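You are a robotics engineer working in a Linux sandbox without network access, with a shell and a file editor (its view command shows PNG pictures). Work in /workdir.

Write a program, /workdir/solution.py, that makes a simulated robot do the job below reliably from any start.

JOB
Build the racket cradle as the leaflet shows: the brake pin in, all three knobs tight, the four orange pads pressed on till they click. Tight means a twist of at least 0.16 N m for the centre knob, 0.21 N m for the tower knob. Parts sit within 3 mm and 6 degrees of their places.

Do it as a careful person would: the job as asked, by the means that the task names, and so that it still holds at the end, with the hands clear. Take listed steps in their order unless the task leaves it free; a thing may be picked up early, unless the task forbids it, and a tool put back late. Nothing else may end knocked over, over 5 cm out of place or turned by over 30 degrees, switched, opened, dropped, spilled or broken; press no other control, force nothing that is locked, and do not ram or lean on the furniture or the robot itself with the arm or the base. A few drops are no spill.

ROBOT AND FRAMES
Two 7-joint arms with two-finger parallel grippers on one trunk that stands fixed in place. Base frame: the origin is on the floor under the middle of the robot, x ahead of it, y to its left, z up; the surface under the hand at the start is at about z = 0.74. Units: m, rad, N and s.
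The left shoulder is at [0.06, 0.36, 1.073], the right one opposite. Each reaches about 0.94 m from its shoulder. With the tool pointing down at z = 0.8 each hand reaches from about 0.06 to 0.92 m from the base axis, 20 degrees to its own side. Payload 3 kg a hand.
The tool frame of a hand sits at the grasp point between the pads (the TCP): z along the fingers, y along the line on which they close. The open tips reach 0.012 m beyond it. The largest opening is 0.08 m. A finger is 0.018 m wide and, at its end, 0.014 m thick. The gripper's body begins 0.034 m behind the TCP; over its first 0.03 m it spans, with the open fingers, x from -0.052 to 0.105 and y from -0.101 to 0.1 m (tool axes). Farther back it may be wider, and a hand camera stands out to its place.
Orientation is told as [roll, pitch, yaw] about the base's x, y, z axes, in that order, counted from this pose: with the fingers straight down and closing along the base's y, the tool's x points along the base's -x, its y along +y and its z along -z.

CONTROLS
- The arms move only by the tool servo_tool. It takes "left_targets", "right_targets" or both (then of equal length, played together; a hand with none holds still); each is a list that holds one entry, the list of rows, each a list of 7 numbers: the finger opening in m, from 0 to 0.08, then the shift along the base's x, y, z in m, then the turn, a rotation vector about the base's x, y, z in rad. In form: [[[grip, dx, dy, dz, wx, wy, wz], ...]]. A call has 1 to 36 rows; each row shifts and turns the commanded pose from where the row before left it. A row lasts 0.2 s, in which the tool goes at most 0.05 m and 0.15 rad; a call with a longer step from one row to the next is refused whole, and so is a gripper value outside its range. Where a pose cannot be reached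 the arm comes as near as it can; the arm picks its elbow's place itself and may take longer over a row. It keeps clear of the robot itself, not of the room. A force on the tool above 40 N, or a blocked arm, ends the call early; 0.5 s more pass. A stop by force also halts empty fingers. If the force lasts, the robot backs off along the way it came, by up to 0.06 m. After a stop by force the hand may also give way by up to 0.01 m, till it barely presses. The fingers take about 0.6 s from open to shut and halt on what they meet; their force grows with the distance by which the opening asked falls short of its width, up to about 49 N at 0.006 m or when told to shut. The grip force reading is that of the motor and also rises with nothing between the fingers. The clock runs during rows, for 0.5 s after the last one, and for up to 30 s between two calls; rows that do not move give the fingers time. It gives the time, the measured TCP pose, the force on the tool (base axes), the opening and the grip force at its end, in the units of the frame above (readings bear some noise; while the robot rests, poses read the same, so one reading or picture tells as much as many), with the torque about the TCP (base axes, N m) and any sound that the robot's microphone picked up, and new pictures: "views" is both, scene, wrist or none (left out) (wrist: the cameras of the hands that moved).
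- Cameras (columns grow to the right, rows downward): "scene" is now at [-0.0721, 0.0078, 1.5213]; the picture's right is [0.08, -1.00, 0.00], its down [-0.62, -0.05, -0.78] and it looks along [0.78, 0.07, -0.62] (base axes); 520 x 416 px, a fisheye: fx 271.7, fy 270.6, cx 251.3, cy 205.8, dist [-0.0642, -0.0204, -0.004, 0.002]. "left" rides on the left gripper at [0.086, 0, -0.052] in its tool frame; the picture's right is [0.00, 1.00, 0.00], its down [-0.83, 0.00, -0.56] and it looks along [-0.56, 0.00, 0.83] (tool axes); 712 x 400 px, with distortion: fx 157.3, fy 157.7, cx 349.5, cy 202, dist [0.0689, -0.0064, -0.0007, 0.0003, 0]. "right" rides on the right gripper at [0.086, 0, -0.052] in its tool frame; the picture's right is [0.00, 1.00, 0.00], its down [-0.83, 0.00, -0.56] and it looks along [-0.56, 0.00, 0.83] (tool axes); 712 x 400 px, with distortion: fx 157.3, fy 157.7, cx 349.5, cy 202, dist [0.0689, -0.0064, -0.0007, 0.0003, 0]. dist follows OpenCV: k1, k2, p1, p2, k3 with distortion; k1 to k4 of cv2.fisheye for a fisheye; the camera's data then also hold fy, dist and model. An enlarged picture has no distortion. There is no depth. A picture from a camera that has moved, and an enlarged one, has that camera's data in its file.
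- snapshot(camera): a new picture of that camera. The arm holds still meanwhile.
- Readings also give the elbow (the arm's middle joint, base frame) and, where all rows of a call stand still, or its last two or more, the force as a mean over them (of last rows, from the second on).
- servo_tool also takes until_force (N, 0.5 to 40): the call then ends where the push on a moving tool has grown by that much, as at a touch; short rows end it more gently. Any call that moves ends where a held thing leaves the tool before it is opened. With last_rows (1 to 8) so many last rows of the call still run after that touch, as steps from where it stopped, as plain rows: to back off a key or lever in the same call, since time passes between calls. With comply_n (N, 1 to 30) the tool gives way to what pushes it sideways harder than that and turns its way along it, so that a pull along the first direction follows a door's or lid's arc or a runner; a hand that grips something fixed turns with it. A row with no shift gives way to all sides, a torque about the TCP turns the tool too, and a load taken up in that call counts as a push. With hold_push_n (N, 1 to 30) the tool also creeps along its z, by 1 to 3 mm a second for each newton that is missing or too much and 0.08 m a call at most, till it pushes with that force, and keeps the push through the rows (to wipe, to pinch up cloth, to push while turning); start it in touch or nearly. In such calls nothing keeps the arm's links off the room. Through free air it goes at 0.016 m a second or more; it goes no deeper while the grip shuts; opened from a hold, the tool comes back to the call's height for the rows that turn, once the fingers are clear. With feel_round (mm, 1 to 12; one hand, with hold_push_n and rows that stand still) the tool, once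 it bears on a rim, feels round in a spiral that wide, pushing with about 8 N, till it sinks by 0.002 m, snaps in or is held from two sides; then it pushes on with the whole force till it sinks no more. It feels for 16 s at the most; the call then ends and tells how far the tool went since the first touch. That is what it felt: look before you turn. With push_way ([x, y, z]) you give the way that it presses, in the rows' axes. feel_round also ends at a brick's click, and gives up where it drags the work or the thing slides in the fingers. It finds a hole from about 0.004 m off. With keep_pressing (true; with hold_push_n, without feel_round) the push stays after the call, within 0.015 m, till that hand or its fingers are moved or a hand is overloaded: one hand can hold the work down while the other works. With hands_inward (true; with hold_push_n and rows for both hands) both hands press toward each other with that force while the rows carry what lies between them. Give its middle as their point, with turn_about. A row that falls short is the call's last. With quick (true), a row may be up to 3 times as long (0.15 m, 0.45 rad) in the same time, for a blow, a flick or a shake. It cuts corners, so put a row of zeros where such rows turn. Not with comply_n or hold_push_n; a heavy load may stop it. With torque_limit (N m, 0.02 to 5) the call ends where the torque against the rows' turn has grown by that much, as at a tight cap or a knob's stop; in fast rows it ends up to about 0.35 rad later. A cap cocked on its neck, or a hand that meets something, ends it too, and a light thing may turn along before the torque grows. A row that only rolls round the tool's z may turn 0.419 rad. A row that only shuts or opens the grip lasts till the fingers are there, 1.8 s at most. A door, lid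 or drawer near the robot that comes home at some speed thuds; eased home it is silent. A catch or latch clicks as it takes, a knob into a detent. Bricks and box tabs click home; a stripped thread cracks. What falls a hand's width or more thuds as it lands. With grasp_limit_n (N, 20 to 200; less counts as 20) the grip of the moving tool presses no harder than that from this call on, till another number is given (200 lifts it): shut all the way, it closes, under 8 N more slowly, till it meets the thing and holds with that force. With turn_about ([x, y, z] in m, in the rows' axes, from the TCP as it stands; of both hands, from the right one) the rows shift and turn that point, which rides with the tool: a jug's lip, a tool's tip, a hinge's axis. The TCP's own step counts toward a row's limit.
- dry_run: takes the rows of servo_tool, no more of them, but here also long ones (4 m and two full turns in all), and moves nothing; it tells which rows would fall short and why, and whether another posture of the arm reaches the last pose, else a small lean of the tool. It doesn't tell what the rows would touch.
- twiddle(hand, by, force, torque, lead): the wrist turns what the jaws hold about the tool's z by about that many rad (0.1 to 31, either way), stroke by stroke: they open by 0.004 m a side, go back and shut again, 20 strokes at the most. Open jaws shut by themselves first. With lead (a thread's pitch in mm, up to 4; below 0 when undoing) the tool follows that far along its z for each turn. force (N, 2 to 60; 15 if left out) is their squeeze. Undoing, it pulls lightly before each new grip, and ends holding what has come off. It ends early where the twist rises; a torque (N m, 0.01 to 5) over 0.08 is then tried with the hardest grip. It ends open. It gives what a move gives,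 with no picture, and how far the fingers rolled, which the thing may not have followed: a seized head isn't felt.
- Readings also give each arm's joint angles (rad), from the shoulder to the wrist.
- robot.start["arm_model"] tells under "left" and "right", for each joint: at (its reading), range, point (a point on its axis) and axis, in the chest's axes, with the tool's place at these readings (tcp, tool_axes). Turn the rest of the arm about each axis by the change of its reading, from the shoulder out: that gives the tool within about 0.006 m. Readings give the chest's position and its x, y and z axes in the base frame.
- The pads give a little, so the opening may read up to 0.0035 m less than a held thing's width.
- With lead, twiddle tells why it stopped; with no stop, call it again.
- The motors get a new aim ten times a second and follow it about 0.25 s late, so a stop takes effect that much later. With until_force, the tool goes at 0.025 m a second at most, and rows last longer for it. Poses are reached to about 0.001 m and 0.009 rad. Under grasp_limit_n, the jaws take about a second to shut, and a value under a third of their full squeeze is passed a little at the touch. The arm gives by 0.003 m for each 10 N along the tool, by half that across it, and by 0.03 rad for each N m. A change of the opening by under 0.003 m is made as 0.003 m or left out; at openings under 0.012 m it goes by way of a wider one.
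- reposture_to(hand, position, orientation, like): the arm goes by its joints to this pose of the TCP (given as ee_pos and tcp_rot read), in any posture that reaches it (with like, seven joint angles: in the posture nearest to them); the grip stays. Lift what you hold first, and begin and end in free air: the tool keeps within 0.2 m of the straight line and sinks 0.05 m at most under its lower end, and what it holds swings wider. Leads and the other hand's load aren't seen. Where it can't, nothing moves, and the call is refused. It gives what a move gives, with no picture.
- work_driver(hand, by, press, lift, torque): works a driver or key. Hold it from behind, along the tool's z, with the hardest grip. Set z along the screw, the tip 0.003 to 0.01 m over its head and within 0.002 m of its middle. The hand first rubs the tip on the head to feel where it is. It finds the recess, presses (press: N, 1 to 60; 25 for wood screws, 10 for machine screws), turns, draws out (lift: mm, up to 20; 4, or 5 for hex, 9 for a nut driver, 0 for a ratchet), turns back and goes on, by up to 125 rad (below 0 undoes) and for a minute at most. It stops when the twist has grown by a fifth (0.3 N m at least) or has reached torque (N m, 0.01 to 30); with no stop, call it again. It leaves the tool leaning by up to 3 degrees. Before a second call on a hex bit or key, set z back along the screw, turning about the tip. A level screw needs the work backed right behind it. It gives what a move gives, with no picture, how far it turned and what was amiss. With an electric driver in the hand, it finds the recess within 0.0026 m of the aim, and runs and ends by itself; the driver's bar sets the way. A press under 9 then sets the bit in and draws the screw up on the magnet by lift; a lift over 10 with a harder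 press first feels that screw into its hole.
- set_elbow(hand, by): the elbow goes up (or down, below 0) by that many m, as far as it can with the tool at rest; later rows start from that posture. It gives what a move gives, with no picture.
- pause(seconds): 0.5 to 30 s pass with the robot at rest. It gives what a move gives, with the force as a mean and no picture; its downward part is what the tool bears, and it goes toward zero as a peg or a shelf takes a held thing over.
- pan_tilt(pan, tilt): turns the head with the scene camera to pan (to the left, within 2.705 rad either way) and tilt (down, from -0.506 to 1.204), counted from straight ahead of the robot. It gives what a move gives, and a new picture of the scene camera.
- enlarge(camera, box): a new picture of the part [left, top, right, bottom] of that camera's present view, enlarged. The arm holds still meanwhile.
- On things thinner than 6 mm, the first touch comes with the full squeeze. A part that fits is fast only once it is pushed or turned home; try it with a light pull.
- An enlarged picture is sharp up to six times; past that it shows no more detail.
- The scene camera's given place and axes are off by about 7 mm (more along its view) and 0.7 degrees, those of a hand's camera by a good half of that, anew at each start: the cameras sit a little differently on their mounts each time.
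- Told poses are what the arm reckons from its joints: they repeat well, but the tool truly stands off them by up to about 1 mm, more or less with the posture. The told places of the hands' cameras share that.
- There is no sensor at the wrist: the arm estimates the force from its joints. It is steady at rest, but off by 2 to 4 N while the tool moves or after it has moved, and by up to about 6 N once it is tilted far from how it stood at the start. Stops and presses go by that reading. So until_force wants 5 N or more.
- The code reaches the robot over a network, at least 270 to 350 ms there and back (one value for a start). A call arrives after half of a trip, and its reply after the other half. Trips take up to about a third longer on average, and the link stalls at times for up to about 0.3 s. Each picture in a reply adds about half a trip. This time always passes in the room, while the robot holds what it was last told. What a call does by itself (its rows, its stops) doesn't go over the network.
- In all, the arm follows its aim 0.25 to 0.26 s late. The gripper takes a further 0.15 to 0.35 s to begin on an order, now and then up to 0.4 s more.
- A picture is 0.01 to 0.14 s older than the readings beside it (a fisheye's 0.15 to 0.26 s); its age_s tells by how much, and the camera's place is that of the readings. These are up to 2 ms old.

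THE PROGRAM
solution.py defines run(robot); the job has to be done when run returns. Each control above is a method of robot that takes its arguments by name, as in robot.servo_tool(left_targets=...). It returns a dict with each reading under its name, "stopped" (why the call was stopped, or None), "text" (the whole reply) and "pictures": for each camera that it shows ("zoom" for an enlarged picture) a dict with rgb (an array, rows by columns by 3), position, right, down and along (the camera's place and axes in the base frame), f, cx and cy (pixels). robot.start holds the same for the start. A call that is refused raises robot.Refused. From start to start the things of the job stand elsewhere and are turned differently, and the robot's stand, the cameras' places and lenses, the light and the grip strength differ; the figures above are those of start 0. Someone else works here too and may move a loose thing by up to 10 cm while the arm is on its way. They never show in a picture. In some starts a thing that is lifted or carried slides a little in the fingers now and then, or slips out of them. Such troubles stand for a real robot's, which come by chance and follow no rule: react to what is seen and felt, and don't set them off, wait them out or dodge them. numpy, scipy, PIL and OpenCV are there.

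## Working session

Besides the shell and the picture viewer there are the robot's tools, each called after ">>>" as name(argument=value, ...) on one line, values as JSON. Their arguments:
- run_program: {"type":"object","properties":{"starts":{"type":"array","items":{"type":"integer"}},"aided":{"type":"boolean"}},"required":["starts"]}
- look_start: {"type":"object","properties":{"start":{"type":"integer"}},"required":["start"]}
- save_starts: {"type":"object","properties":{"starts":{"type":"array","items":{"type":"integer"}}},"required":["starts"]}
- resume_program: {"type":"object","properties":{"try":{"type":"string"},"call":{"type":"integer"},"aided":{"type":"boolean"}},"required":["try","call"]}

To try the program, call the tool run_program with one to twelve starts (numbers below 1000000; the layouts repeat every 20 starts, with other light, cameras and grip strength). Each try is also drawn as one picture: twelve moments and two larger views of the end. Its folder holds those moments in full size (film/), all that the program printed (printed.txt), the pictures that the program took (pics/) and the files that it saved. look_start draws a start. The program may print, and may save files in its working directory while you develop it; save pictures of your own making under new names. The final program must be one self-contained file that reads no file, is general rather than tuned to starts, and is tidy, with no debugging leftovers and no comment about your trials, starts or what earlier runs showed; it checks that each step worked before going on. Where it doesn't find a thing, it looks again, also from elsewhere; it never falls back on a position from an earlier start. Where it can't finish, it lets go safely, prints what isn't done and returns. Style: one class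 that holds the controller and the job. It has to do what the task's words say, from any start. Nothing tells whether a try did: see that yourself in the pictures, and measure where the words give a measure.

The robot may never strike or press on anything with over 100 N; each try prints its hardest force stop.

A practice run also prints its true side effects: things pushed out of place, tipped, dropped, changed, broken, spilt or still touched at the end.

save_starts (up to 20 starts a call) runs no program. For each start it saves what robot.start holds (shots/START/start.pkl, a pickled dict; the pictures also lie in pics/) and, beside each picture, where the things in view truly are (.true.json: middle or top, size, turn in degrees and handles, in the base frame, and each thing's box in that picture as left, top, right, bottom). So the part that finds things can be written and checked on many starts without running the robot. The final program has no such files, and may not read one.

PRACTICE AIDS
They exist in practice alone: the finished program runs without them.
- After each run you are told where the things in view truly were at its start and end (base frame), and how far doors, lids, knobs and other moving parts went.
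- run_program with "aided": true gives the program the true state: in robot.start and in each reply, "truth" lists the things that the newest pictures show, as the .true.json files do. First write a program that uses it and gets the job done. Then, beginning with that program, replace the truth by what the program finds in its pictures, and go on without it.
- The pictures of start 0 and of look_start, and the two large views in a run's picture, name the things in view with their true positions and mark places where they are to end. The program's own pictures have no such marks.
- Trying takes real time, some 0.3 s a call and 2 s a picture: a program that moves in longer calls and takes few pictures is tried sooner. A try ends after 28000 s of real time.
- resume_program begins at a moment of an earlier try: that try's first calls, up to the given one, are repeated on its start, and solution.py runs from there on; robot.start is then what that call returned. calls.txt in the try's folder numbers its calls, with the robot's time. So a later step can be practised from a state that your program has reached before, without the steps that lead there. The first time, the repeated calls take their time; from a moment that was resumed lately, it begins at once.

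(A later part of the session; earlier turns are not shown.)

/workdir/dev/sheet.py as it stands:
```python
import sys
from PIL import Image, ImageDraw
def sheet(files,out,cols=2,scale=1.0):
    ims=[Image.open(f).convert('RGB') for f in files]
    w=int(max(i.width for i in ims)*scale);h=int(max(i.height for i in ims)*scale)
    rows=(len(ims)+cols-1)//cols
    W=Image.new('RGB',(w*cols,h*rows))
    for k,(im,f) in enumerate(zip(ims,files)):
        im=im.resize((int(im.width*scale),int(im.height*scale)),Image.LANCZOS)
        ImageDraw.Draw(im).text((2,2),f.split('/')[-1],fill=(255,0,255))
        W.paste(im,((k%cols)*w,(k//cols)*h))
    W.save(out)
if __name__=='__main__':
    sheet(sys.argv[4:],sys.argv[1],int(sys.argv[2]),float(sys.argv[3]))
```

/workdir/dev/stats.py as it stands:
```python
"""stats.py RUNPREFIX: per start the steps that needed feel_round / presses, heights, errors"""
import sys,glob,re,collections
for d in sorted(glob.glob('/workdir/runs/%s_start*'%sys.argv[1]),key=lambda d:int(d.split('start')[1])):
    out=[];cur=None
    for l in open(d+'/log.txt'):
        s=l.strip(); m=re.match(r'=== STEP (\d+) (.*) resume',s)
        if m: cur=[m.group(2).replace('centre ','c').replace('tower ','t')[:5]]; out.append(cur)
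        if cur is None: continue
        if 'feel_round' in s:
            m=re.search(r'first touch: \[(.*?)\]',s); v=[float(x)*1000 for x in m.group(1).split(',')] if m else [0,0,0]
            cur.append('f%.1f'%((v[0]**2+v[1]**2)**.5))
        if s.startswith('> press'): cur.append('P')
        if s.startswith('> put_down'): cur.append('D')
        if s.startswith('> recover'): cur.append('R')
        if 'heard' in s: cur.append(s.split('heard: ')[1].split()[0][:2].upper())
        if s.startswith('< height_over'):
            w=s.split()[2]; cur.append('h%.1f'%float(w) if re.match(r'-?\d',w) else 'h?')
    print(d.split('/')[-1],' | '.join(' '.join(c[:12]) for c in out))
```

>>> run_program(starts=[23,24,35,20,47,48,49,50,51,52,54,56], aided=true)

```text
start 23: the program ran to its end; ended at 2001 s after 785 calls; force stops 0; side effects: none; picture: runs/033_start23/film.png
truly, at the start (base frame, m): cradle base middle [0.668, 0.174, 0.78], turned -93.0 degrees; thrust ring middle [0.752, -0.205, 0.752], turned 90.0 degrees; turntable bar middle [0.808, 0.13, 0.79], turned -92.0 degrees; brake pin middle [0.517, -0.222, 0.757], turned 58.0 degrees; tower block middle [0.682, -0.14, 0.773], turned 105.0 degrees; shoulder arm middle [0.738, 0.464, 0.776], turned 6.0 degrees; head support middle [0.487, 0.569, 0.772], turned 115.0 degrees; tower block middle [0.67, -0.305, 0.773], turned 99.0 degrees; shoulder arm middle [0.624, 0.452, 0.776], turned 6.0 degrees; head support middle [0.536, 0.4, 0.775], turned 113.0 degrees; centre knob middle [0.761, -0.136, 0.757], turned -65.0 degrees; tower knob middle [0.605, -0.155, 0.757], turned 90.0 degrees; shoulder pad middle [0.548, -0.118, 0.761], turned -175.0 degrees; shoulder pad middle [0.6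, -0.292, 0.761], turned -58.0 degrees; tower knob middle [0.534, -0.282, 0.757], turned -48.0 degrees; shoulder pad middle [0.637, -0.205, 0.761], turned 137.0 degrees
truly, at the end (base frame, m): cradle base middle [0.666, 0.174, 0.78], turned -93.0 degrees; thrust ring middle [0.666, 0.174, 0.784], turned -17.0 degrees; turntable bar middle [0.667, 0.173, 0.839], turned -93.0 degrees; brake pin middle [0.664, 0.119, 0.793], turned 78.0 degrees; tower block middle [0.676, 0.322, 0.826], turned -94.0 degrees; shoulder arm middle [0.66, 0.044, 0.879], turned -93.0 degrees; head support middle [0.66, 0.034, 0.888], turned -97.0 degrees; tower block middle [0.66, 0.025, 0.826], turned 85.0 degrees; shoulder arm middle [0.674, 0.302, 0.879], turned 88.0 degrees; head support middle [0.675, 0.312, 0.888], turned 90.0 degrees; centre knob middle [0.666, 0.174, 0.81], turned 164.0 degrees; tower knob middle [0.676, 0.333, 0.882], turned 51.0 degrees; shoulder pad middle [0.762, 0.265, 0.905], turned -154.0 degrees; shoulder pad middle [0.75, 0.074, 0.905], turned -46.0 degrees; tower knob middle [0.658, 0.014, 0.882], turned -45.0 degrees; shoulder pad middle [0.586, 0.269, 0.905], turned 159.0 degrees
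The cradle is built.
calls 785 clock 2000 cpu 98 MB 190

start 24: the program ran to its end; ended at 2041 s after 850 calls; force stops 0; side effects: none; picture: runs/033_start24/film.png
truly, at the start (base frame, m): cradle base middle [0.441, 0.172, 0.78], turned -149.0 degrees; thrust ring middle [0.602, -0.255, 0.752], turned 90.0 degrees; turntable bar middle [0.656, 0.099, 0.79], turned -79.0 degrees; brake pin middle [0.569, -0.329, 0.772], turned 149.0 degrees; tower block middle [0.536, -0.237, 0.773], turned 43.0 degrees; shoulder arm middle [0.57, 0.455, 0.776], turned 1.0 degrees; head support middle [0.357, 0.503, 0.775], turned -89.0 degrees; tower block middle [0.53, -0.309, 0.773], turned -91.0 degrees; shoulder arm middle [0.455, 0.452, 0.776], turned 1.0 degrees; head support middle [0.359, 0.398, 0.775], turned -89.0 degrees; centre knob middle [0.602, -0.19, 0.757], turned 90.0 degrees; tower knob middle [0.455, -0.205, 0.757], turned 90.0 degrees; shoulder pad middle [0.57, -0.135, 0.753], turned 47.0 degrees; shoulder pad middle [0.406, -0.242, 0.761], turned -166.0 degrees; tower knob middle [0.455, -0.305, 0.757], turned 90.0 degrees; shoulder pad middle [0.383, -0.281, 0.761], turned 90.0 degrees
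truly, at the end (base frame, m): cradle base middle [0.441, 0.172, 0.78], turned -149.0 degrees; thrust ring middle [0.441, 0.172, 0.784], turned 105.0 degrees; turntable bar middle [0.442, 0.172, 0.839], turned -150.0 degrees; brake pin middle [0.394, 0.143, 0.792], turned 3.0 degrees; tower block middle [0.569, 0.248, 0.826], turned 28.0 degrees; shoulder arm middle [0.553, 0.237, 0.879], turned 29.0 degrees; head support middle [0.562, 0.243, 0.888], turned 27.0 degrees; tower block middle [0.313, 0.097, 0.826], turned -148.0 degrees; shoulder arm middle [0.33, 0.107, 0.879], turned -148.0 degrees; head support middle [0.321, 0.101, 0.888], turned -153.0 degrees; centre knob middle [0.441, 0.172, 0.81], turned 104.0 degrees; tower knob middle [0.58, 0.253, 0.882], turned 102.0 degrees; shoulder pad middle [0.312, 0.2, 0.906], turned 78.0 degrees; shoulder pad middle [0.564, 0.143, 0.905], turned -152.0 degrees; tower knob middle [0.303, 0.091, 0.882], turned 114.0 degrees; shoulder pad middle [0.48, 0.298, 0.905], turned 126.0 degrees
pin: the block slipped out of the fingers; trying again
pad: the pad slipped out of the fingers; trying again
The cradle is built.
calls 850 clock 2041 cpu 122 MB 188

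start 35: the program ran to its end; ended at 2027 s after 823 calls; force stops 0; side effects: none; picture: runs/033_start35/film.png
truly, at the start (base frame, m): cradle base middle [0.525, 0.22, 0.78], turned -98.0 degrees; thrust ring middle [0.702, -0.155, 0.752], turned 90.0 degrees; turntable bar middle [0.722, 0.175, 0.79], turned -108.0 degrees; brake pin middle [0.498, -0.189, 0.757], turned -50.0 degrees; tower block middle [0.63, -0.099, 0.773], turned -90.0 degrees; shoulder arm middle [0.686, 0.545, 0.776], turned 0.0 degrees; head support middle [0.457, 0.573, 0.775], turned 98.0 degrees; tower block middle [0.613, -0.166, 0.773], turned -77.0 degrees; shoulder arm middle [0.571, 0.545, 0.776], turned 0.0 degrees; head support middle [0.462, 0.485, 0.775], turned -87.0 degrees; centre knob middle [0.702, -0.09, 0.757], turned 90.0 degrees; tower knob middle [0.464, -0.136, 0.757], turned -59.0 degrees; shoulder pad middle [0.555, -0.051, 0.761], turned 143.0 degrees; shoulder pad middle [0.643, -0.258, 0.761], turned 37.0 degrees; tower knob middle [0.543, -0.194, 0.757], turned -95.0 degrees; shoulder pad middle [0.594, -0.282, 0.752], turned 177.0 degrees
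truly, at the end (base frame, m): cradle base middle [0.525, 0.22, 0.78], turned -98.0 degrees; thrust ring middle [0.525, 0.22, 0.784], turned -175.0 degrees; turntable bar middle [0.525, 0.221, 0.839], turned -99.0 degrees; brake pin middle [0.517, 0.165, 0.792], turned 107.0 degrees; tower block middle [0.547, 0.368, 0.826], turned -100.0 degrees; shoulder arm middle [0.505, 0.093, 0.879], turned -100.0 degrees; head support middle [0.546, 0.359, 0.888], turned 78.0 degrees; tower block middle [0.502, 0.074, 0.826], turned -99.0 degrees; shoulder arm middle [0.544, 0.348, 0.879], turned 81.0 degrees; head support middle [0.504, 0.082, 0.888], turned -101.0 degrees; centre knob middle [0.525, 0.22, 0.81], turned 102.0 degrees; tower knob middle [0.501, 0.063, 0.882], turned -123.0 degrees; shoulder pad middle [0.626, 0.3, 0.906], turned -175.0 degrees; shoulder pad middle [0.598, 0.111, 0.906], turned -39.0 degrees; tower knob middle [0.549, 0.379, 0.882], turned -101.0 degrees; shoulder pad middle [0.425, 0.142, 0.905], turned -171.0 degrees
arm: the arm slipped out of the fingers; trying again
pad: the pad slipped out of the fingers; trying again
The cradle is built.
calls 823 clock 2027 cpu 109 MB 188

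start 20: the program ran to its end; ended at 2022 s after 806 calls; force stops 0; side effects: none; picture: runs/033_start20/film.png
truly, at the start (base frame, m): cradle base middle [0.436, 0.152, 0.78], turned 160.0 degrees; thrust ring middle [0.53, -0.251, 0.752], turned -79.0 degrees; turntable bar middle [0.664, 0.1, 0.79], turned -96.0 degrees; brake pin middle [0.364, -0.248, 0.757], turned -17.0 degrees; tower block middle [0.382, -0.336, 0.773], turned 118.0 degrees; shoulder arm middle [0.57, 0.423, 0.776], turned 2.0 degrees; head support middle [0.353, 0.478, 0.775], turned 69.0 degrees; tower block middle [0.468, -0.322, 0.773], turned 57.0 degrees; shoulder arm middle [0.455, 0.419, 0.776], turned 2.0 degrees; head support middle [0.36, 0.365, 0.775], turned -88.0 degrees; centre knob middle [0.602, -0.19, 0.757], turned 90.0 degrees; tower knob middle [0.455, -0.205, 0.757], turned 90.0 degrees; shoulder pad middle [0.482, -0.12, 0.752], turned -9.0 degrees; shoulder pad middle [0.531, -0.182, 0.761], turned -109.0 degrees; tower knob middle [0.357, -0.187, 0.757], turned 65.0 degrees; shoulder pad middle [0.538, -0.33, 0.761], turned 127.0 degrees
truly, at the end (base frame, m): cradle base middle [0.435, 0.152, 0.78], turned 160.0 degrees; thrust ring middle [0.436, 0.152, 0.784], turned -71.0 degrees; turntable bar middle [0.435, 0.152, 0.839], turned -20.0 degrees; brake pin middle [0.383, 0.17, 0.792], turned 151.0 degrees; tower block middle [0.576, 0.103, 0.826], turned 158.0 degrees; shoulder arm middle [0.558, 0.11, 0.879], turned -23.0 degrees; head support middle [0.567, 0.106, 0.888], turned -22.0 degrees; tower block middle [0.295, 0.201, 0.826], turned -23.0 degrees; shoulder arm middle [0.313, 0.195, 0.879], turned 158.0 degrees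; head support middle [0.303, 0.199, 0.888], turned 158.0 degrees; centre knob middle [0.435, 0.152, 0.81], turned 102.0 degrees; tower knob middle [0.284, 0.206, 0.882], turned 68.0 degrees; shoulder pad middle [0.559, 0.205, 0.906], turned 99.0 degrees; shoulder pad middle [0.379, 0.263, 0.905], turned -59.0 degrees; tower knob middle [0.586, 0.099, 0.882], turned 26.0 degrees; shoulder pad middle [0.491, 0.042, 0.905], turned 147.0 degrees
The cradle is built.
calls 806 clock 2022 cpu 101 MB 188

start 47: the program ran to its end; ended at 1919 s after 779 calls; force stops 0; side effects: none; picture: runs/033_start47/film.png
truly, at the start (base frame, m): cradle base middle [0.565, 0.022, 0.78], turned -68.0 degrees; thrust ring middle [0.752, -0.255, 0.752], turned 90.0 degrees; turntable bar middle [0.768, 0.094, 0.79], turned 70.0 degrees; brake pin middle [0.55, -0.198, 0.757], turned -2.0 degrees; tower block middle [0.67, -0.247, 0.773], turned 162.0 degrees; shoulder arm middle [0.721, 0.432, 0.776], turned -4.0 degrees; head support middle [0.513, 0.5, 0.775], turned -94.0 degrees; tower block middle [0.704, -0.348, 0.773], turned 174.0 degrees; shoulder arm middle [0.607, 0.44, 0.776], turned -4.0 degrees; head support middle [0.507, 0.395, 0.775], turned -94.0 degrees; centre knob middle [0.752, -0.19, 0.757], turned 90.0 degrees; tower knob middle [0.77, -0.349, 0.757], turned 99.0 degrees; shoulder pad middle [0.462, -0.12, 0.752], turned 37.0 degrees; shoulder pad middle [0.512, -0.197, 0.761], turned -9.0 degrees; tower knob middle [0.596, -0.266, 0.757], turned -17.0 degrees; shoulder pad middle [0.511, -0.307, 0.761], turned -62.0 degrees
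truly, at the end (base frame, m): cradle base middle [0.565, 0.022, 0.78], turned -68.0 degrees; thrust ring middle [0.565, 0.022, 0.784], turned 125.0 degrees; turntable bar middle [0.565, 0.023, 0.839], turned 112.0 degrees; brake pin middle [0.585, -0.028, 0.792], turned 121.0 degrees; tower block middle [0.621, -0.115, 0.826], turned 112.0 degrees; shoulder arm middle [0.613, -0.097, 0.879], turned -66.0 degrees; head support middle [0.513, 0.152, 0.888], turned 109.0 degrees; tower block middle [0.509, 0.161, 0.826], turned -69.0 degrees; shoulder arm middle [0.516, 0.142, 0.879], turned 111.0 degrees; head support middle [0.618, -0.107, 0.888], turned -71.0 degrees; centre knob middle [0.565, 0.022, 0.81], turned 111.0 degrees; tower knob middle [0.625, -0.126, 0.882], turned 139.0 degrees; shoulder pad middle [0.679, -0.03, 0.906], turned 83.0 degrees; shoulder pad middle [0.518, -0.101, 0.905], turned -8.0 degrees; tower knob middle [0.506, 0.171, 0.882], turned 21.0 degrees; shoulder pad middle [0.611, 0.14, 0.906], turned -39.0 degrees
Broke off: the left arm stopped: stopped in row 11 (left hand): the arm was blocked; the commanded pose is now the measured one.
The cradle is built.
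calls 779 clock 1919 cpu 107 MB 189

start 48: the program ran to its end; ended at 2006 s after 824 calls; force stops 0; side effects: none; picture: runs/033_start48/film.png
truly, at the start (base frame, m): cradle base middle [0.462, 0.007, 0.78], turned 15.0 degrees; thrust ring middle [0.588, -0.252, 0.752], turned 0.0 degrees; turntable bar middle [0.634, 0.058, 0.79], turned -86.0 degrees; brake pin middle [0.465, -0.354, 0.757], turned 164.0 degrees; tower block middle [0.516, -0.232, 0.773], turned 126.0 degrees; shoulder arm middle [0.582, 0.452, 0.776], turned -2.0 degrees; head support middle [0.389, 0.525, 0.775], turned -99.0 degrees; tower block middle [0.53, -0.309, 0.773], turned -90.0 degrees; shoulder arm middle [0.467, 0.457, 0.776], turned -2.0 degrees; head support middle [0.368, 0.41, 0.775], turned -92.0 degrees; centre knob middle [0.602, -0.19, 0.757], turned 90.0 degrees; tower knob middle [0.435, -0.197, 0.757], turned 172.0 degrees; shoulder pad middle [0.503, -0.153, 0.761], turned 38.0 degrees; shoulder pad middle [0.485, -0.305, 0.761], turned -121.0 degrees; tower knob middle [0.582, -0.356, 0.757], turned -120.0 degrees; shoulder pad middle [0.383, -0.281, 0.761], turned 90.0 degrees
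truly, at the end (base frame, m): cradle base middle [0.461, 0.007, 0.78], turned 15.0 degrees; thrust ring middle [0.461, 0.007, 0.784], turned 13.0 degrees; turntable bar middle [0.461, 0.008, 0.839], turned 14.0 degrees; brake pin middle [0.515, 0.021, 0.792], turned 106.0 degrees; tower block middle [0.316, -0.029, 0.826], turned -166.0 degrees; shoulder arm middle [0.586, 0.04, 0.879], turned 14.0 degrees; head support middle [0.325, -0.027, 0.888], turned -169.0 degrees; tower block middle [0.604, 0.044, 0.826], turned -166.0 degrees; shoulder arm middle [0.335, -0.024, 0.879], turned -167.0 degrees; head support middle [0.596, 0.043, 0.888], turned 11.0 degrees; centre knob middle [0.461, 0.007, 0.81], turned -29.0 degrees; tower knob middle [0.306, -0.032, 0.882], turned 141.0 degrees; shoulder pad middle [0.349, 0.07, 0.905], turned 74.0 degrees; shoulder pad middle [0.389, -0.102, 0.905], turned -100.0 degrees; tower knob middle [0.616, 0.047, 0.882], turned -141.0 degrees; shoulder pad middle [0.53, 0.116, 0.905], turned 111.0 degrees
pin: the pin has moved; trying again
The cradle is built.
calls 824 clock 2006 cpu 122 MB 187

start 49: the program ran to its end; ended at 2150 s after 887 calls; force stops 0; side effects: none; picture: runs/033_start49/film.png
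truly, at the start (base frame, m): cradle base middle [0.518, 0.03, 0.78], turned -90.0 degrees; thrust ring middle [0.702, -0.205, 0.752], turned 90.0 degrees; turntable bar middle [0.728, 0.119, 0.79], turned -80.0 degrees; brake pin middle [0.702, -0.27, 0.776], turned 90.0 degrees; tower block middle [0.638, -0.157, 0.773], turned 60.0 degrees; shoulder arm middle [0.711, 0.449, 0.776], turned 2.0 degrees; head support middle [0.488, 0.554, 0.775], turned -53.0 degrees; tower block middle [0.614, -0.302, 0.773], turned 106.0 degrees; shoulder arm middle [0.596, 0.445, 0.776], turned 2.0 degrees; head support middle [0.5, 0.426, 0.775], turned -48.0 degrees; centre knob middle [0.702, -0.14, 0.757], turned 90.0 degrees; tower knob middle [0.576, -0.156, 0.757], turned -35.0 degrees; shoulder pad middle [0.483, -0.127, 0.761], turned 90.0 degrees; shoulder pad middle [0.483, -0.179, 0.761], turned 90.0 degrees; tower knob middle [0.616, -0.233, 0.757], turned 102.0 degrees; shoulder pad middle [0.534, -0.215, 0.761], turned -89.0 degrees
truly, at the end (base frame, m): cradle base middle [0.518, 0.03, 0.78], turned -91.0 degrees; thrust ring middle [0.518, 0.031, 0.784], turned -32.0 degrees; turntable bar middle [0.518, 0.031, 0.839], turned -90.0 degrees; brake pin middle [0.518, -0.025, 0.793], turned 97.0 degrees; tower block middle [0.519, 0.179, 0.826], turned 90.0 degrees; shoulder arm middle [0.517, -0.099, 0.879], turned -91.0 degrees; head support middle [0.518, -0.109, 0.888], turned -93.0 degrees; tower block middle [0.517, -0.118, 0.826], turned 91.0 degrees; shoulder arm middle [0.519, 0.16, 0.879], turned 91.0 degrees; head support middle [0.52, 0.17, 0.888], turned 93.0 degrees; centre knob middle [0.518, 0.03, 0.81], turned 54.0 degrees; tower knob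 middle [0.517, -0.129, 0.882], turned -138.0 degrees; shoulder pad middle [0.432, 0.124, 0.906], turned 116.0 degrees; shoulder pad middle [0.605, -0.065, 0.906], turned 78.0 degrees; tower knob middle [0.519, 0.191, 0.882], turned 115.0 degrees; shoulder pad middle [0.429, -0.063, 0.906], turned -114.0 degrees
ring: the ring has moved; trying again
support: the support has moved; trying again
The cradle is built.
calls 887 clock 2150 cpu 148 MB 191

start 50: the program ran to its end; ended at 1840 s after 754 calls; force stops 0; side effects: none; picture: runs/033_start50/film.png
truly, at the start (base frame, m): cradle base middle [0.431, 0.084, 0.78], turned -117.0 degrees; thrust ring middle [0.592, -0.223, 0.752], turned -90.0 degrees; turntable bar middle [0.627, 0.117, 0.79], turned -78.0 degrees; brake pin middle [0.541, -0.282, 0.756], turned -16.0 degrees; tower block middle [0.475, -0.144, 0.773], turned -91.0 degrees; shoulder arm middle [0.586, 0.488, 0.776], turned 7.0 degrees; head support middle [0.369, 0.515, 0.775], turned -83.0 degrees; tower block middle [0.517, -0.211, 0.773], turned 4.0 degrees; shoulder arm middle [0.472, 0.474, 0.776], turned 7.0 degrees; head support middle [0.387, 0.365, 0.775], turned -9.0 degrees; centre knob middle [0.602, -0.14, 0.757], turned 90.0 degrees; tower knob middle [0.38, -0.17, 0.757], turned -113.0 degrees; shoulder pad middle [0.483, -0.086, 0.753], turned -24.0 degrees; shoulder pad middle [0.438, -0.211, 0.761], turned 91.0 degrees; tower knob middle [0.455, -0.255, 0.757], turned 90.0 degrees; shoulder pad middle [0.498, -0.299, 0.761], turned -87.0 degrees
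truly, at the end (base frame, m): cradle base middle [0.431, 0.084, 0.78], turned -117.0 degrees; thrust ring middle [0.43, 0.084, 0.784], turned -2.0 degrees; turntable bar middle [0.431, 0.084, 0.839], turned -116.0 degrees; brake pin middle [0.406, 0.035, 0.792], turned -5.0 degrees; tower block middle [0.365, -0.049, 0.826], turned -117.0 degrees; shoulder arm middle [0.374, -0.032, 0.879], turned -119.0 degrees; head support middle [0.493, 0.21, 0.888], turned 61.0 degrees; tower block middle [0.498, 0.217, 0.826], turned 65.0 degrees; shoulder arm middle [0.489, 0.2, 0.879], turned 63.0 degrees; head support middle [0.369, -0.041, 0.888], turned -119.0 degrees; centre knob middle [0.431, 0.084, 0.81], turned 110.0 degrees; tower knob middle [0.36, -0.059, 0.882], turned -150.0 degrees; shoulder pad middle [0.468, -0.044, 0.906], turned -82.0 degrees; shoulder pad middle [0.551, 0.129, 0.905], turned 115.0 degrees; tower knob middle [0.502, 0.228, 0.882], turned 73.0 degrees; shoulder pad middle [0.314, 0.042, 0.906], turned -58.0 degrees
The cradle is built.
calls 754 clock 1840 cpu 100 MB 192

start 51: the program ran to its end; ended at 2120 s after 848 calls; force stops 0; side effects: none; picture: runs/033_start51/film.png
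truly, at the start (base frame, m): cradle base middle [0.597, 0.182, 0.78], turned -44.0 degrees; thrust ring middle [0.752, -0.205, 0.752], turned 90.0 degrees; turntable bar middle [0.81, 0.108, 0.79], turned -80.0 degrees; brake pin middle [0.69, -0.256, 0.757], turned -63.0 degrees; tower block middle [0.68, -0.149, 0.773], turned -90.0 degrees; shoulder arm middle [0.727, 0.478, 0.776], turned 8.0 degrees; head support middle [0.491, 0.611, 0.752], turned -171.0 degrees; tower block middle [0.547, -0.282, 0.773], turned -171.0 degrees; shoulder arm middle [0.613, 0.462, 0.776], turned 8.0 degrees; head support middle [0.524, 0.398, 0.775], turned -82.0 degrees; centre knob middle [0.732, -0.144, 0.757], turned -85.0 degrees; tower knob middle [0.623, -0.14, 0.757], turned -179.0 degrees; shoulder pad middle [0.473, -0.238, 0.753], turned 70.0 degrees; shoulder pad middle [0.58, -0.21, 0.761], turned -29.0 degrees; tower knob middle [0.631, -0.235, 0.757], turned 176.0 degrees; shoulder pad middle [0.609, -0.299, 0.761], turned -159.0 degrees
truly, at the end (base frame, m): cradle base middle [0.597, 0.182, 0.78], turned -44.0 degrees; thrust ring middle [0.597, 0.182, 0.784], turned 91.0 degrees; turntable bar middle [0.597, 0.181, 0.839], turned -44.0 degrees; brake pin middle [0.637, 0.144, 0.793], turned 103.0 degrees; tower block middle [0.489, 0.285, 0.826], turned -43.0 degrees; shoulder arm middle [0.69, 0.092, 0.879], turned -44.0 degrees; head support middle [0.698, 0.085, 0.888], turned -48.0 degrees; tower block middle [0.704, 0.077, 0.826], turned 136.0 degrees; shoulder arm middle [0.503, 0.271, 0.879], turned 136.0 degrees; head support middle [0.496, 0.278, 0.888], turned 132.0 degrees; centre knob middle [0.597, 0.182, 0.81], turned 136.0 degrees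; tower knob middle [0.481, 0.292, 0.882], turned -167.0 degrees; shoulder pad middle [0.727, 0.179, 0.905], turned 110.0 degrees; shoulder pad middle [0.468, 0.183, 0.905], turned 0.0 degrees; tower knob middle [0.712, 0.07, 0.882], turned 135.0 degrees; shoulder pad middle [0.604, 0.053, 0.905], turned -136.0 degrees
ring: the fingers missed the ring; trying again
pad: the pad slipped out of the fingers; trying again
The cradle is built.
calls 848 clock 2120 cpu 113 MB 187

start 52: the program ran to its end; ended at 2044 s after 792 calls; force stops 0; side effects: none; picture: runs/033_start52/film.png
truly, at the start (base frame, m): cradle base middle [0.623, 0.07, 0.78], turned 26.0 degrees; thrust ring middle [0.752, -0.205, 0.752], turned 90.0 degrees; turntable bar middle [0.811, 0.107, 0.79], turned -80.0 degrees; brake pin middle [0.706, -0.203, 0.757], turned -168.0 degrees; tower block middle [0.68, -0.149, 0.773], turned -90.0 degrees; shoulder arm middle [0.732, 0.49, 0.776], turned -4.0 degrees; head support middle [0.514, 0.567, 0.775], turned 67.0 degrees; tower block middle [0.66, -0.291, 0.773], turned -119.0 degrees; shoulder arm middle [0.617, 0.498, 0.776], turned -4.0 degrees; head support middle [0.517, 0.417, 0.775], turned -109.0 degrees; centre knob middle [0.741, -0.137, 0.757], turned 76.0 degrees; tower knob middle [0.595, -0.14, 0.757], turned -151.0 degrees; shoulder pad middle [0.685, -0.086, 0.753], turned 145.0 degrees; shoulder pad middle [0.591, -0.3, 0.761], turned 104.0 degrees; tower knob middle [0.592, -0.247, 0.757], turned -168.0 degrees; shoulder pad middle [0.533, -0.231, 0.761], turned 90.0 degrees
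truly, at the end (base frame, m): cradle base middle [0.623, 0.07, 0.78], turned 26.0 degrees; thrust ring middle [0.623, 0.07, 0.784], turned 123.0 degrees; turntable bar middle [0.622, 0.07, 0.839], turned 26.0 degrees; brake pin middle [0.672, 0.094, 0.792], turned -143.0 degrees; tower block middle [0.755, 0.135, 0.826], turned 26.0 degrees; shoulder arm middle [0.738, 0.127, 0.879], turned 27.0 degrees; head support middle [0.747, 0.132, 0.888], turned 23.0 degrees; tower block middle [0.488, 0.005, 0.826], turned -155.0 degrees; shoulder arm middle [0.506, 0.013, 0.879], turned -156.0 degrees; head support middle [0.496, 0.008, 0.888], turned -156.0 degrees; centre knob middle [0.623, 0.07, 0.81], turned 71.0 degrees; tower knob middle [0.478, 0.0, 0.882], turned -156.0 degrees; shoulder pad middle [0.667, 0.189, 0.905], turned 174.0 degrees; shoulder pad middle [0.747, 0.032, 0.905], turned 114.0 degrees; tower knob middle [0.766, 0.14, 0.882], turned -159.0 degrees; shoulder pad middle [0.501, 0.107, 0.906], turned 115.0 degrees
The cradle is built.
calls 792 clock 2043 cpu 103 MB 188

start 54: the program ran to its end; ended at 2198 s after 854 calls; force stops 0; side effects: none; picture: runs/033_start54/film.png
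truly, at the start (base frame, m): cradle base middle [0.614, 0.221, 0.78], turned -28.0 degrees; thrust ring middle [0.802, -0.155, 0.752], turned 90.0 degrees; turntable bar middle [0.838, 0.155, 0.79], turned -84.0 degrees; brake pin middle [0.784, -0.239, 0.757], turned 75.0 degrees; tower block middle [0.73, -0.099, 0.773], turned -90.0 degrees; shoulder arm middle [0.792, 0.58, 0.776], turned -7.0 degrees; head support middle [0.582, 0.568, 0.775], turned -92.0 degrees; tower block middle [0.73, -0.209, 0.773], turned -90.0 degrees; shoulder arm middle [0.678, 0.511, 0.776], turned -2.0 degrees; head support middle [0.579, 0.481, 0.775], turned -49.0 degrees; centre knob middle [0.802, -0.09, 0.757], turned 90.0 degrees; tower knob middle [0.74, -0.157, 0.757], turned -3.0 degrees; shoulder pad middle [0.606, -0.072, 0.761], turned -118.0 degrees; shoulder pad middle [0.659, -0.254, 0.761], turned 117.0 degrees; tower knob middle [0.655, -0.205, 0.757], turned 90.0 degrees; shoulder pad middle [0.668, -0.128, 0.761], turned 64.0 degrees
truly, at the end (base frame, m): cradle base middle [0.614, 0.221, 0.78], turned -28.0 degrees; thrust ring middle [0.614, 0.22, 0.784], turned 110.0 degrees; turntable bar middle [0.615, 0.221, 0.839], turned -29.0 degrees; brake pin middle [0.662, 0.195, 0.792], turned 153.0 degrees; tower block middle [0.746, 0.15, 0.826], turned -29.0 degrees; shoulder arm middle [0.728, 0.16, 0.879], turned -31.0 degrees; head support middle [0.492, 0.288, 0.888], turned 148.0 degrees; tower block middle [0.484, 0.292, 0.826], turned 151.0 degrees; shoulder arm middle [0.501, 0.284, 0.879], turned 151.0 degrees; head support middle [0.738, 0.155, 0.888], turned -32.0 degrees; centre knob middle [0.614, 0.221, 0.81], turned -62.0 degrees; tower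 knob middle [0.474, 0.298, 0.882], turned -22.0 degrees; shoulder pad middle [0.575, 0.344, 0.905], turned -89.0 degrees; shoulder pad middle [0.743, 0.253, 0.905], turned 143.0 degrees; tower knob middle [0.755, 0.145, 0.882], turned 83.0 degrees; shoulder pad middle [0.653, 0.102, 0.905], turned 67.0 degrees
The cradle is built.
calls 854 clock 2198 cpu 122 MB 189

start 56: the program ran to its end; ended at 2192 s after 837 calls; force stops 0; side effects: none; picture: runs/033_start56/film.png
truly, at the start (base frame, m): cradle base middle [0.646, 0.141, 0.78], turned -61.0 degrees; thrust ring middle [0.752, -0.155, 0.752], turned 90.0 degrees; turntable bar middle [0.817, 0.171, 0.79], turned -91.0 degrees; brake pin middle [0.731, -0.211, 0.757], turned -19.0 degrees; tower block middle [0.667, -0.146, 0.773], turned -157.0 degrees; shoulder arm middle [0.736, 0.542, 0.776], turned 2.0 degrees; head support middle [0.523, 0.588, 0.775], turned -88.0 degrees; tower block middle [0.68, -0.209, 0.773], turned -90.0 degrees; shoulder arm middle [0.621, 0.538, 0.776], turned 2.0 degrees; head support middle [0.526, 0.483, 0.775], turned -88.0 degrees; centre knob middle [0.752, -0.09, 0.757], turned 90.0 degrees; tower knob middle [0.63, -0.084, 0.757], turned -130.0 degrees; shoulder pad middle [0.505, -0.036, 0.753], turned 61.0 degrees; shoulder pad middle [0.601, -0.137, 0.761], turned -179.0 degrees; tower knob middle [0.582, -0.219, 0.757], turned 16.0 degrees; shoulder pad middle [0.559, -0.163, 0.761], turned -64.0 degrees
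truly, at the end (base frame, m): cradle base middle [0.646, 0.141, 0.78], turned -61.0 degrees; thrust ring middle [0.646, 0.141, 0.784], turned 110.0 degrees; turntable bar middle [0.646, 0.142, 0.839], turned -61.0 degrees; brake pin middle [0.673, 0.093, 0.792], turned 139.0 degrees; tower block middle [0.574, 0.272, 0.826], turned -63.0 degrees; shoulder arm middle [0.708, 0.028, 0.879], turned -62.0 degrees; head support middle [0.579, 0.264, 0.888], turned 115.0 degrees; tower block middle [0.718, 0.011, 0.826], turned -62.0 degrees; shoulder arm middle [0.585, 0.256, 0.879], turned 118.0 degrees; head support middle [0.714, 0.019, 0.888], turned -65.0 degrees; centre knob middle [0.646, 0.141, 0.81], turned -42.0 degrees; tower knob middle [0.723, 0.001, 0.882], turned -168.0 degrees; shoulder pad middle [0.614, 0.018, 0.905], turned 73.0 degrees; shoulder pad middle [0.679, 0.267, 0.905], turned -176.0 degrees; tower knob middle [0.57, 0.282, 0.882], turned 34.0 degrees; shoulder pad middle [0.524, 0.183, 0.905], turned -45.0 degrees
tower knob: the tower knob has moved; trying again
The cradle is built.
calls 837 clock 2192 cpu 117 MB 186
```

```bash
cd /workdir; cp -r src src_v033; ls runs/033_start47 | grep -v state_; python dev/stats.py 033 | cut -c1-400; grep -v "^ *end" runs/033_start47/log.txt | tail -14 | cut -c1-260
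```

```text
calls.txt
film
film.png
log.txt
pics
printed.txt
shots.pkl
solution.py
033_start20 ring h0.3 | bar h0.3 | pin D h0.1 | cknob h7.4 h-0.9 | block h-3.4 | block h-0.4 | arm h-2.7 | arm h-0.3 | suppo h1.0 | suppo h0.3 | tknob h5.6 h-0.6 | tknob h6.4 h0.3 | pad h1.6 P SN h0.2 | pad h1.3 P SN h-0.4 | pad h1.5 P SN h0.6 | pad h1.6 P SN h0.2
033_start23 ring h0.3 | bar h-0.1 | pin h-0.8 | cknob f0.1 h7.1 h-0.7 | block f0.9 h-0.8 | block h-0.6 | arm f0.7 h-0.6 | arm f1.8 h0.1 | suppo h1.2 | suppo h0.8 | tknob h6.7 h-1.0 | tknob h7.1 h-0.1 | pad h1.4 P SN h0.5 | pad h2.2 P SN h0.8 | pad h1.8 P SN h0.6 | pad h2.7 P SN h1.0
033_start24 ring h0.1 | bar h-0.6 | pin D R D h-0.2 | cknob h7.8 h-1.1 | block h-3.5 | block h-0.9 | arm h-1.6 | arm h0.2 | suppo h1.0 | suppo h1.2 | tknob f2.8 h6.9 h0.6 | tknob h6.2 h-0.8 | pad h1.6 P SN h0.1 | pad TH R h1.8 P SN h1.1 | pad h1.0 P SN h-0.2 | pad h1.8 P SN h0.9
033_start35 ring h0.2 | bar h0.1 | pin h0.4 | cknob h6.2 h-1.3 | block h-1.9 | block h-0.1 | arm R h-2.5 | arm f3.0 h0.6 | suppo h0.7 | suppo f0.8 h2.3 | tknob h5.8 h1.0 | tknob f4.4 h6.5 h-0.2 | pad h1.5 P SN h0.1 | pad h1.9 P SN h0.8 | pad TH R f1.3 h1.9 P SN h0.8 | pad f4.2 h1.7 P SN h0.5
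033_start47 ring h0.5 | bar h-0.1 | pin h-0.9 | cknob h7.5 h-0.2 | block h-3.5 | block h-0.6 | arm h-3.0 | arm h0.0 | suppo h0.7 | suppo f3.8 h1.7 | tknob h5.2 h-0.2 | tknob h7.0 h0.1 | pad h1.4 P SN h0.2 | pad h0.8 P SN h-0.4 | pad h2.0 P SN h1.0 | pad h2.5 P SN h1.3 R
033_start48 ring h1.1 | bar h0.2 | pin D R h-0.4 | cknob h7.1 h-0.6 | block f0.8 h-1.7 | block h-0.0 | arm h-1.6 | arm h0.0 | suppo h0.2 | suppo h1.7 | tknob h4.8 h-0.5 | tknob h7.8 h1.2 | pad h0.3 P h0.4 P SN h-0.6 | pad h1.7 P SN h0.5 | pad h2.3 P h2.3 P SN h1.0 | pad h1.4 P h2.1 P SN h1.1
033_start49 ring D R h1.0 | bar h-0.1 | pin h-0.6 | cknob h6.3 h-0.7 | block f0.8 h-3.9 | block h0.0 | arm h-2.3 | arm h0.2 | suppo R f2.6 h1.5 | suppo f4.1 f3.2 h2.3 | tknob f1.8 h6.4 h0.6 h0.3 | tknob h7.2 h0.7 h0.8 | pad h1.6 P SN h0.7 | pad h1.6 P SN h0.4 | pad h2.5 P SN h1.7 | pad h2.7 P SN h1.6
033_start50 ring h-0.1 | bar h-0.6 | pin h-0.3 | cknob h7.5 h-1.2 | block h-2.4 | block h-0.8 | arm h-0.4 | arm h0.1 | suppo h1.6 | suppo f4.0 h1.6 | tknob h8.5 h-0.1 | tknob h6.3 h0.1 | pad h2.2 P SN h0.9 | pad h2.0 P SN h0.8 | pad h1.8 P SN h0.6 | pad h1.6 P SN h0.4
033_start51 ring R h0.4 | bar h-0.3 | pin h-1.1 | cknob h6.5 h1.1 | block f1.4 h-0.6 | block h-0.8 | arm h-0.2 | arm h-0.2 | suppo h1.5 | suppo D h0.8 | tknob h6.7 h0.2 | tknob h6.6 h-0.3 | pad TH R h1.8 P SN h0.7 | pad h1.8 P h1.6 P SN h0.2 | pad h1.1 P h1.2 P SN h-0.1 | pad h1.7 P SN h0.5
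033_start52 ring h-0.2 | bar h-0.1 | pin h-0.4 | cknob h7.4 h-0.4 | block h-2.8 | block h-0.9 | arm h-1.4 | arm h-0.3 | suppo h2.0 | suppo h0.2 | tknob h6.9 h0.1 | tknob h6.8 h0.3 | pad h1.4 P SN h-0.1 | pad h1.5 P SN h0.5 | pad f8.0 f5.5 h1.4 P SN h0.1 | pad h1.8 P SN h0.8
033_start54 ring D h0.5 | bar h-0.0 | pin D h-0.1 | cknob f0.4 h8.0 h-0.2 | block f0.7 h-0.2 | block h-0.4 | arm h-0.1 | arm h0.1 | suppo f0.6 h1.9 | suppo h1.7 | tknob h6.7 h0.2 | tknob h6.7 h4.2 h0.4 | pad h2.1 P SN h1.2 | pad f0.4 h2.5 P SN h1.2 | pad h1.3 P h1.1 P SN h0.0 | pad h1.8 P SN h0.7
033_start56 ring h0.2 | bar h-0.1 | pin D h0.8 | cknob h6.6 h-0.1 | block h-0.8 | block f1.2 h-0.2 | arm h-0.6 | arm f1.4 h-0.2 | suppo h0.8 | suppo f4.2 h1.8 | tknob R h6.5 h-0.5 | tknob h7.3 h-0.4 | pad h1.8 P SN h0.7 | pad f1.8 h1.6 P SN h0.3 | pad f2.3 h1.2 P SN h0.3 | pad h2.5 P SN h1.0
      #778 picture 143 attempt/assemble/square_bar/askew/find_cradle
      > track rec base(565.1 22.6 740.0 | yaw -67.8 lean 0.0) s0.63
      < track True base(564.6 22.0 739.9 | yaw -67.8 lean 0.0) s0.63 
      > track rec bar(564.8 21.9 788.9 | yaw 112.6 lean 0.2) s0.78
      < track True bar(565.0 22.8 788.9 | yaw 111.9 lean 0.2) s0.78 
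      > track rec arm(510.6 173.3 850.9 | yaw 108.8 lean 0.3) s0.74
      < track True arm(505.5 171.8 851.0 | yaw 110.5 lean 0.3) s0.74 
      > track rec arm(622.1 -127.2 850.4 | yaw -67.0 lean 0.1) s0.81
      < track True arm(625.5 -126.5 850.5 | yaw -66.0 lean 0.1) s0.81 
  < askew -0.01 
> park left
  #779 t1919 servo_t l 12  (376.4 315.7 1077.7 | yaw -94.0 slant 4.3) w0.0 F[1, -1, 1] Tz0.14 q3 -0.13 ey421 stopped in row 11 (left hand): the arm was blocked the left forearm leant on something, up to 48 N
  ! RuntimeError the left arm stopped: stopped in row 11 (left hand): the arm was blocked; the commanded pose is now the measured one
> recover
```

View /workdir/runs/033_start47/film.png

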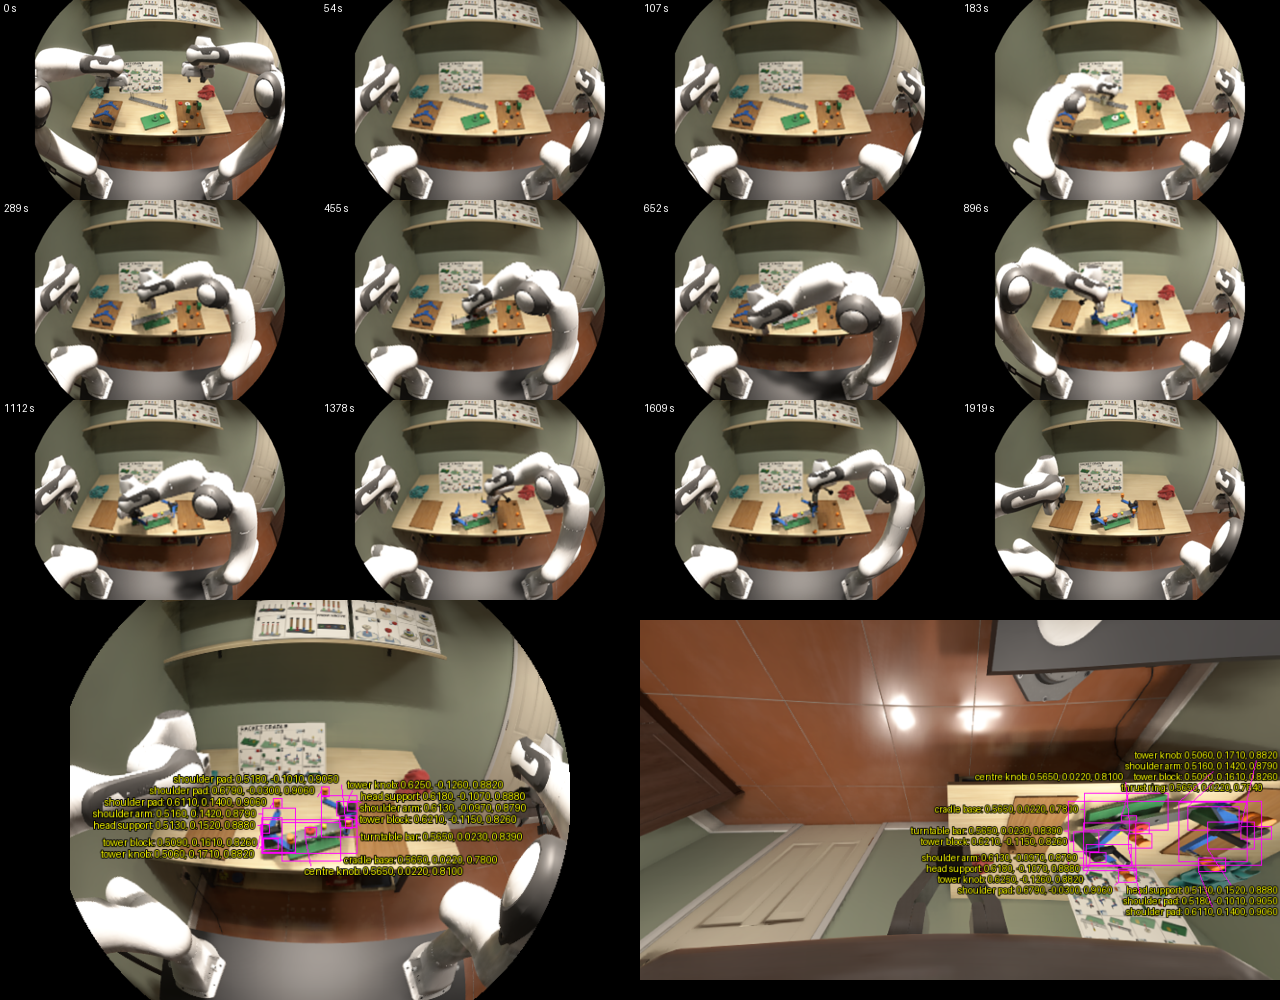

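```bash
cd /workdir; export OMP_NUM_THREADS=1 OPENBLAS_NUM_THREADS=1; grep -h "^ *bounds" runs/033_start*/log.txt | tr '\n' ' '; echo; ls runs/033_start47/film; grep -h "leant on\|hardest press" runs/0*/log.txt | sed -e 's/^ *//' | cut -c1-250 | grep -v "hardest press" | head; grep -c "hardest press" runs/033_*/log.txt | tr '\n' ' '; tail -3 runs/033_start47/calls.txt | cut -c1-300; grep -B2 "picture 143" runs/033_start47/log.txt | cut -c1-200; python dev/sheet.py /tmp/a.png 2 1.2 $(ls runs/033_start47/film/*.png | tail -2) $(ls runs/033_start47/film/*.png | head -2)
```

```text
bounds [[292.0, -606.0], [1100.0, 724.0]] bounds [[438.0, -557.0], [1100.0, 773.0]] bounds [[292.0, -599.0], [1100.0, 731.0]] bounds [[388.0, -485.0], [1100.0, 845.0]] bounds [[434.0, -607.0], [1100.0, 723.0]] bounds [[284.0, -599.0], [1100.0, 731.0]] bounds [[387.0, -563.0], [1100.0, 767.0]] bounds [[292.0, -558.0], [1100.0, 772.0]] bounds [[439.0, -550.0], [1100.0, 780.0]] bounds [[439.0, -547.0], [1100.0, 783.0]] bounds [[483.0, -499.0], [1100.0, 831.0]] bounds [[445.0, -505.0], [1100.0, 825.0]] 
00_0s.png
01_54s.png
02_107s.png
03_183s.png
04_289s.png
05_455s.png
06_652s.png
07_896s.png
08_1112s.png
09_1378s.png
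10_1609s.png
11_1919s.png
#728 t1861 servo_t l 5 {'until_force': 7.0} (716.0 318.4 765.3 | yaw -125.8 slant 1.2) w38.4 F[-1, -1, 0] Tz-0.03 q3 0.31 ey401 stopped in row 5 (left hand): the arm was blocked (forearm on something outside) the left forearm leant on something, up t
#582 t1369 servo_t l 9 {'until_force': 7.0} (840.6 460.2 763.6 | yaw -90.3 slant 31.2) w61.6 F[0, 0, 2] Tz0.05 q3 -0.04 ey364  the left wrist leant on something, up to 6 N
#583 t1371 servo_t l 5 {'until_force': 7.0} (840.9 458.9 755.8 | yaw -90.3 slant 31.5) w61.2 F[-2, 0, 5] Tz0.09 q3 -0.04 ey363  the left wrist leant on something, up to 13 N
#406 t1020 servo_t r 14 {'until_force': 6} (695.2 -121.3 782.1 | yaw 89.5 slant 57.0) w68.9 F[-1, -1, 0] Tz-0.11 q3 0.09 ey-188 stopped in row 3 (right hand): the arm was blocked (forearm on something outside) the right wrist leant on something, up t
#464 t1132 servo_t l 2 {'hold_push_n': 8, 'feel_round': 4, 'push_way': [0, 0, -1]} (718.3 227.0 890.5 | yaw -23.0 slant 3.5) w31.1 F[-1, -2, 3] Tz0.15 q3 0.22 ey339 stopped in row 2 (left hand): it sank and bears again, or is held from two sides the 
#779 t1919 servo_t l 12  (376.4 315.7 1077.7 | yaw -94.0 slant 4.3) w0.0 F[1, -1, 1] Tz0.14 q3 -0.13 ey421 stopped in row 11 (left hand): the arm was blocked the left forearm leant on something, up to 48 N
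runs/033_start20/log.txt:0 runs/033_start23/log.txt:0 runs/033_start24/log.txt:0 runs/033_start35/log.txt:0 runs/033_start47/log.txt:0 runs/033_start48/log.txt:0 runs/033_start49/log.txt:0 runs/033_start50/log.txt:0 runs/033_start51/log.txt:0 runs/033_start52/log.txt:0 runs/033_start54/log.txt:0 runs/033_start56/log.txt:0 777 1915.2 s pause
778 1915.5 s enlarge
779 1918.9 s servo_tool
    > find_cradle left
      #776 t1914 servo_t l 4  (507.6 -43.3 964.6 | yaw -105.2 slant 17.3) w0.0 F[-1, 2, 3] Tz0.14 q3 0.23 ey238  
      #778 picture 143 attempt/assemble/square_bar/askew/find_cradle
```

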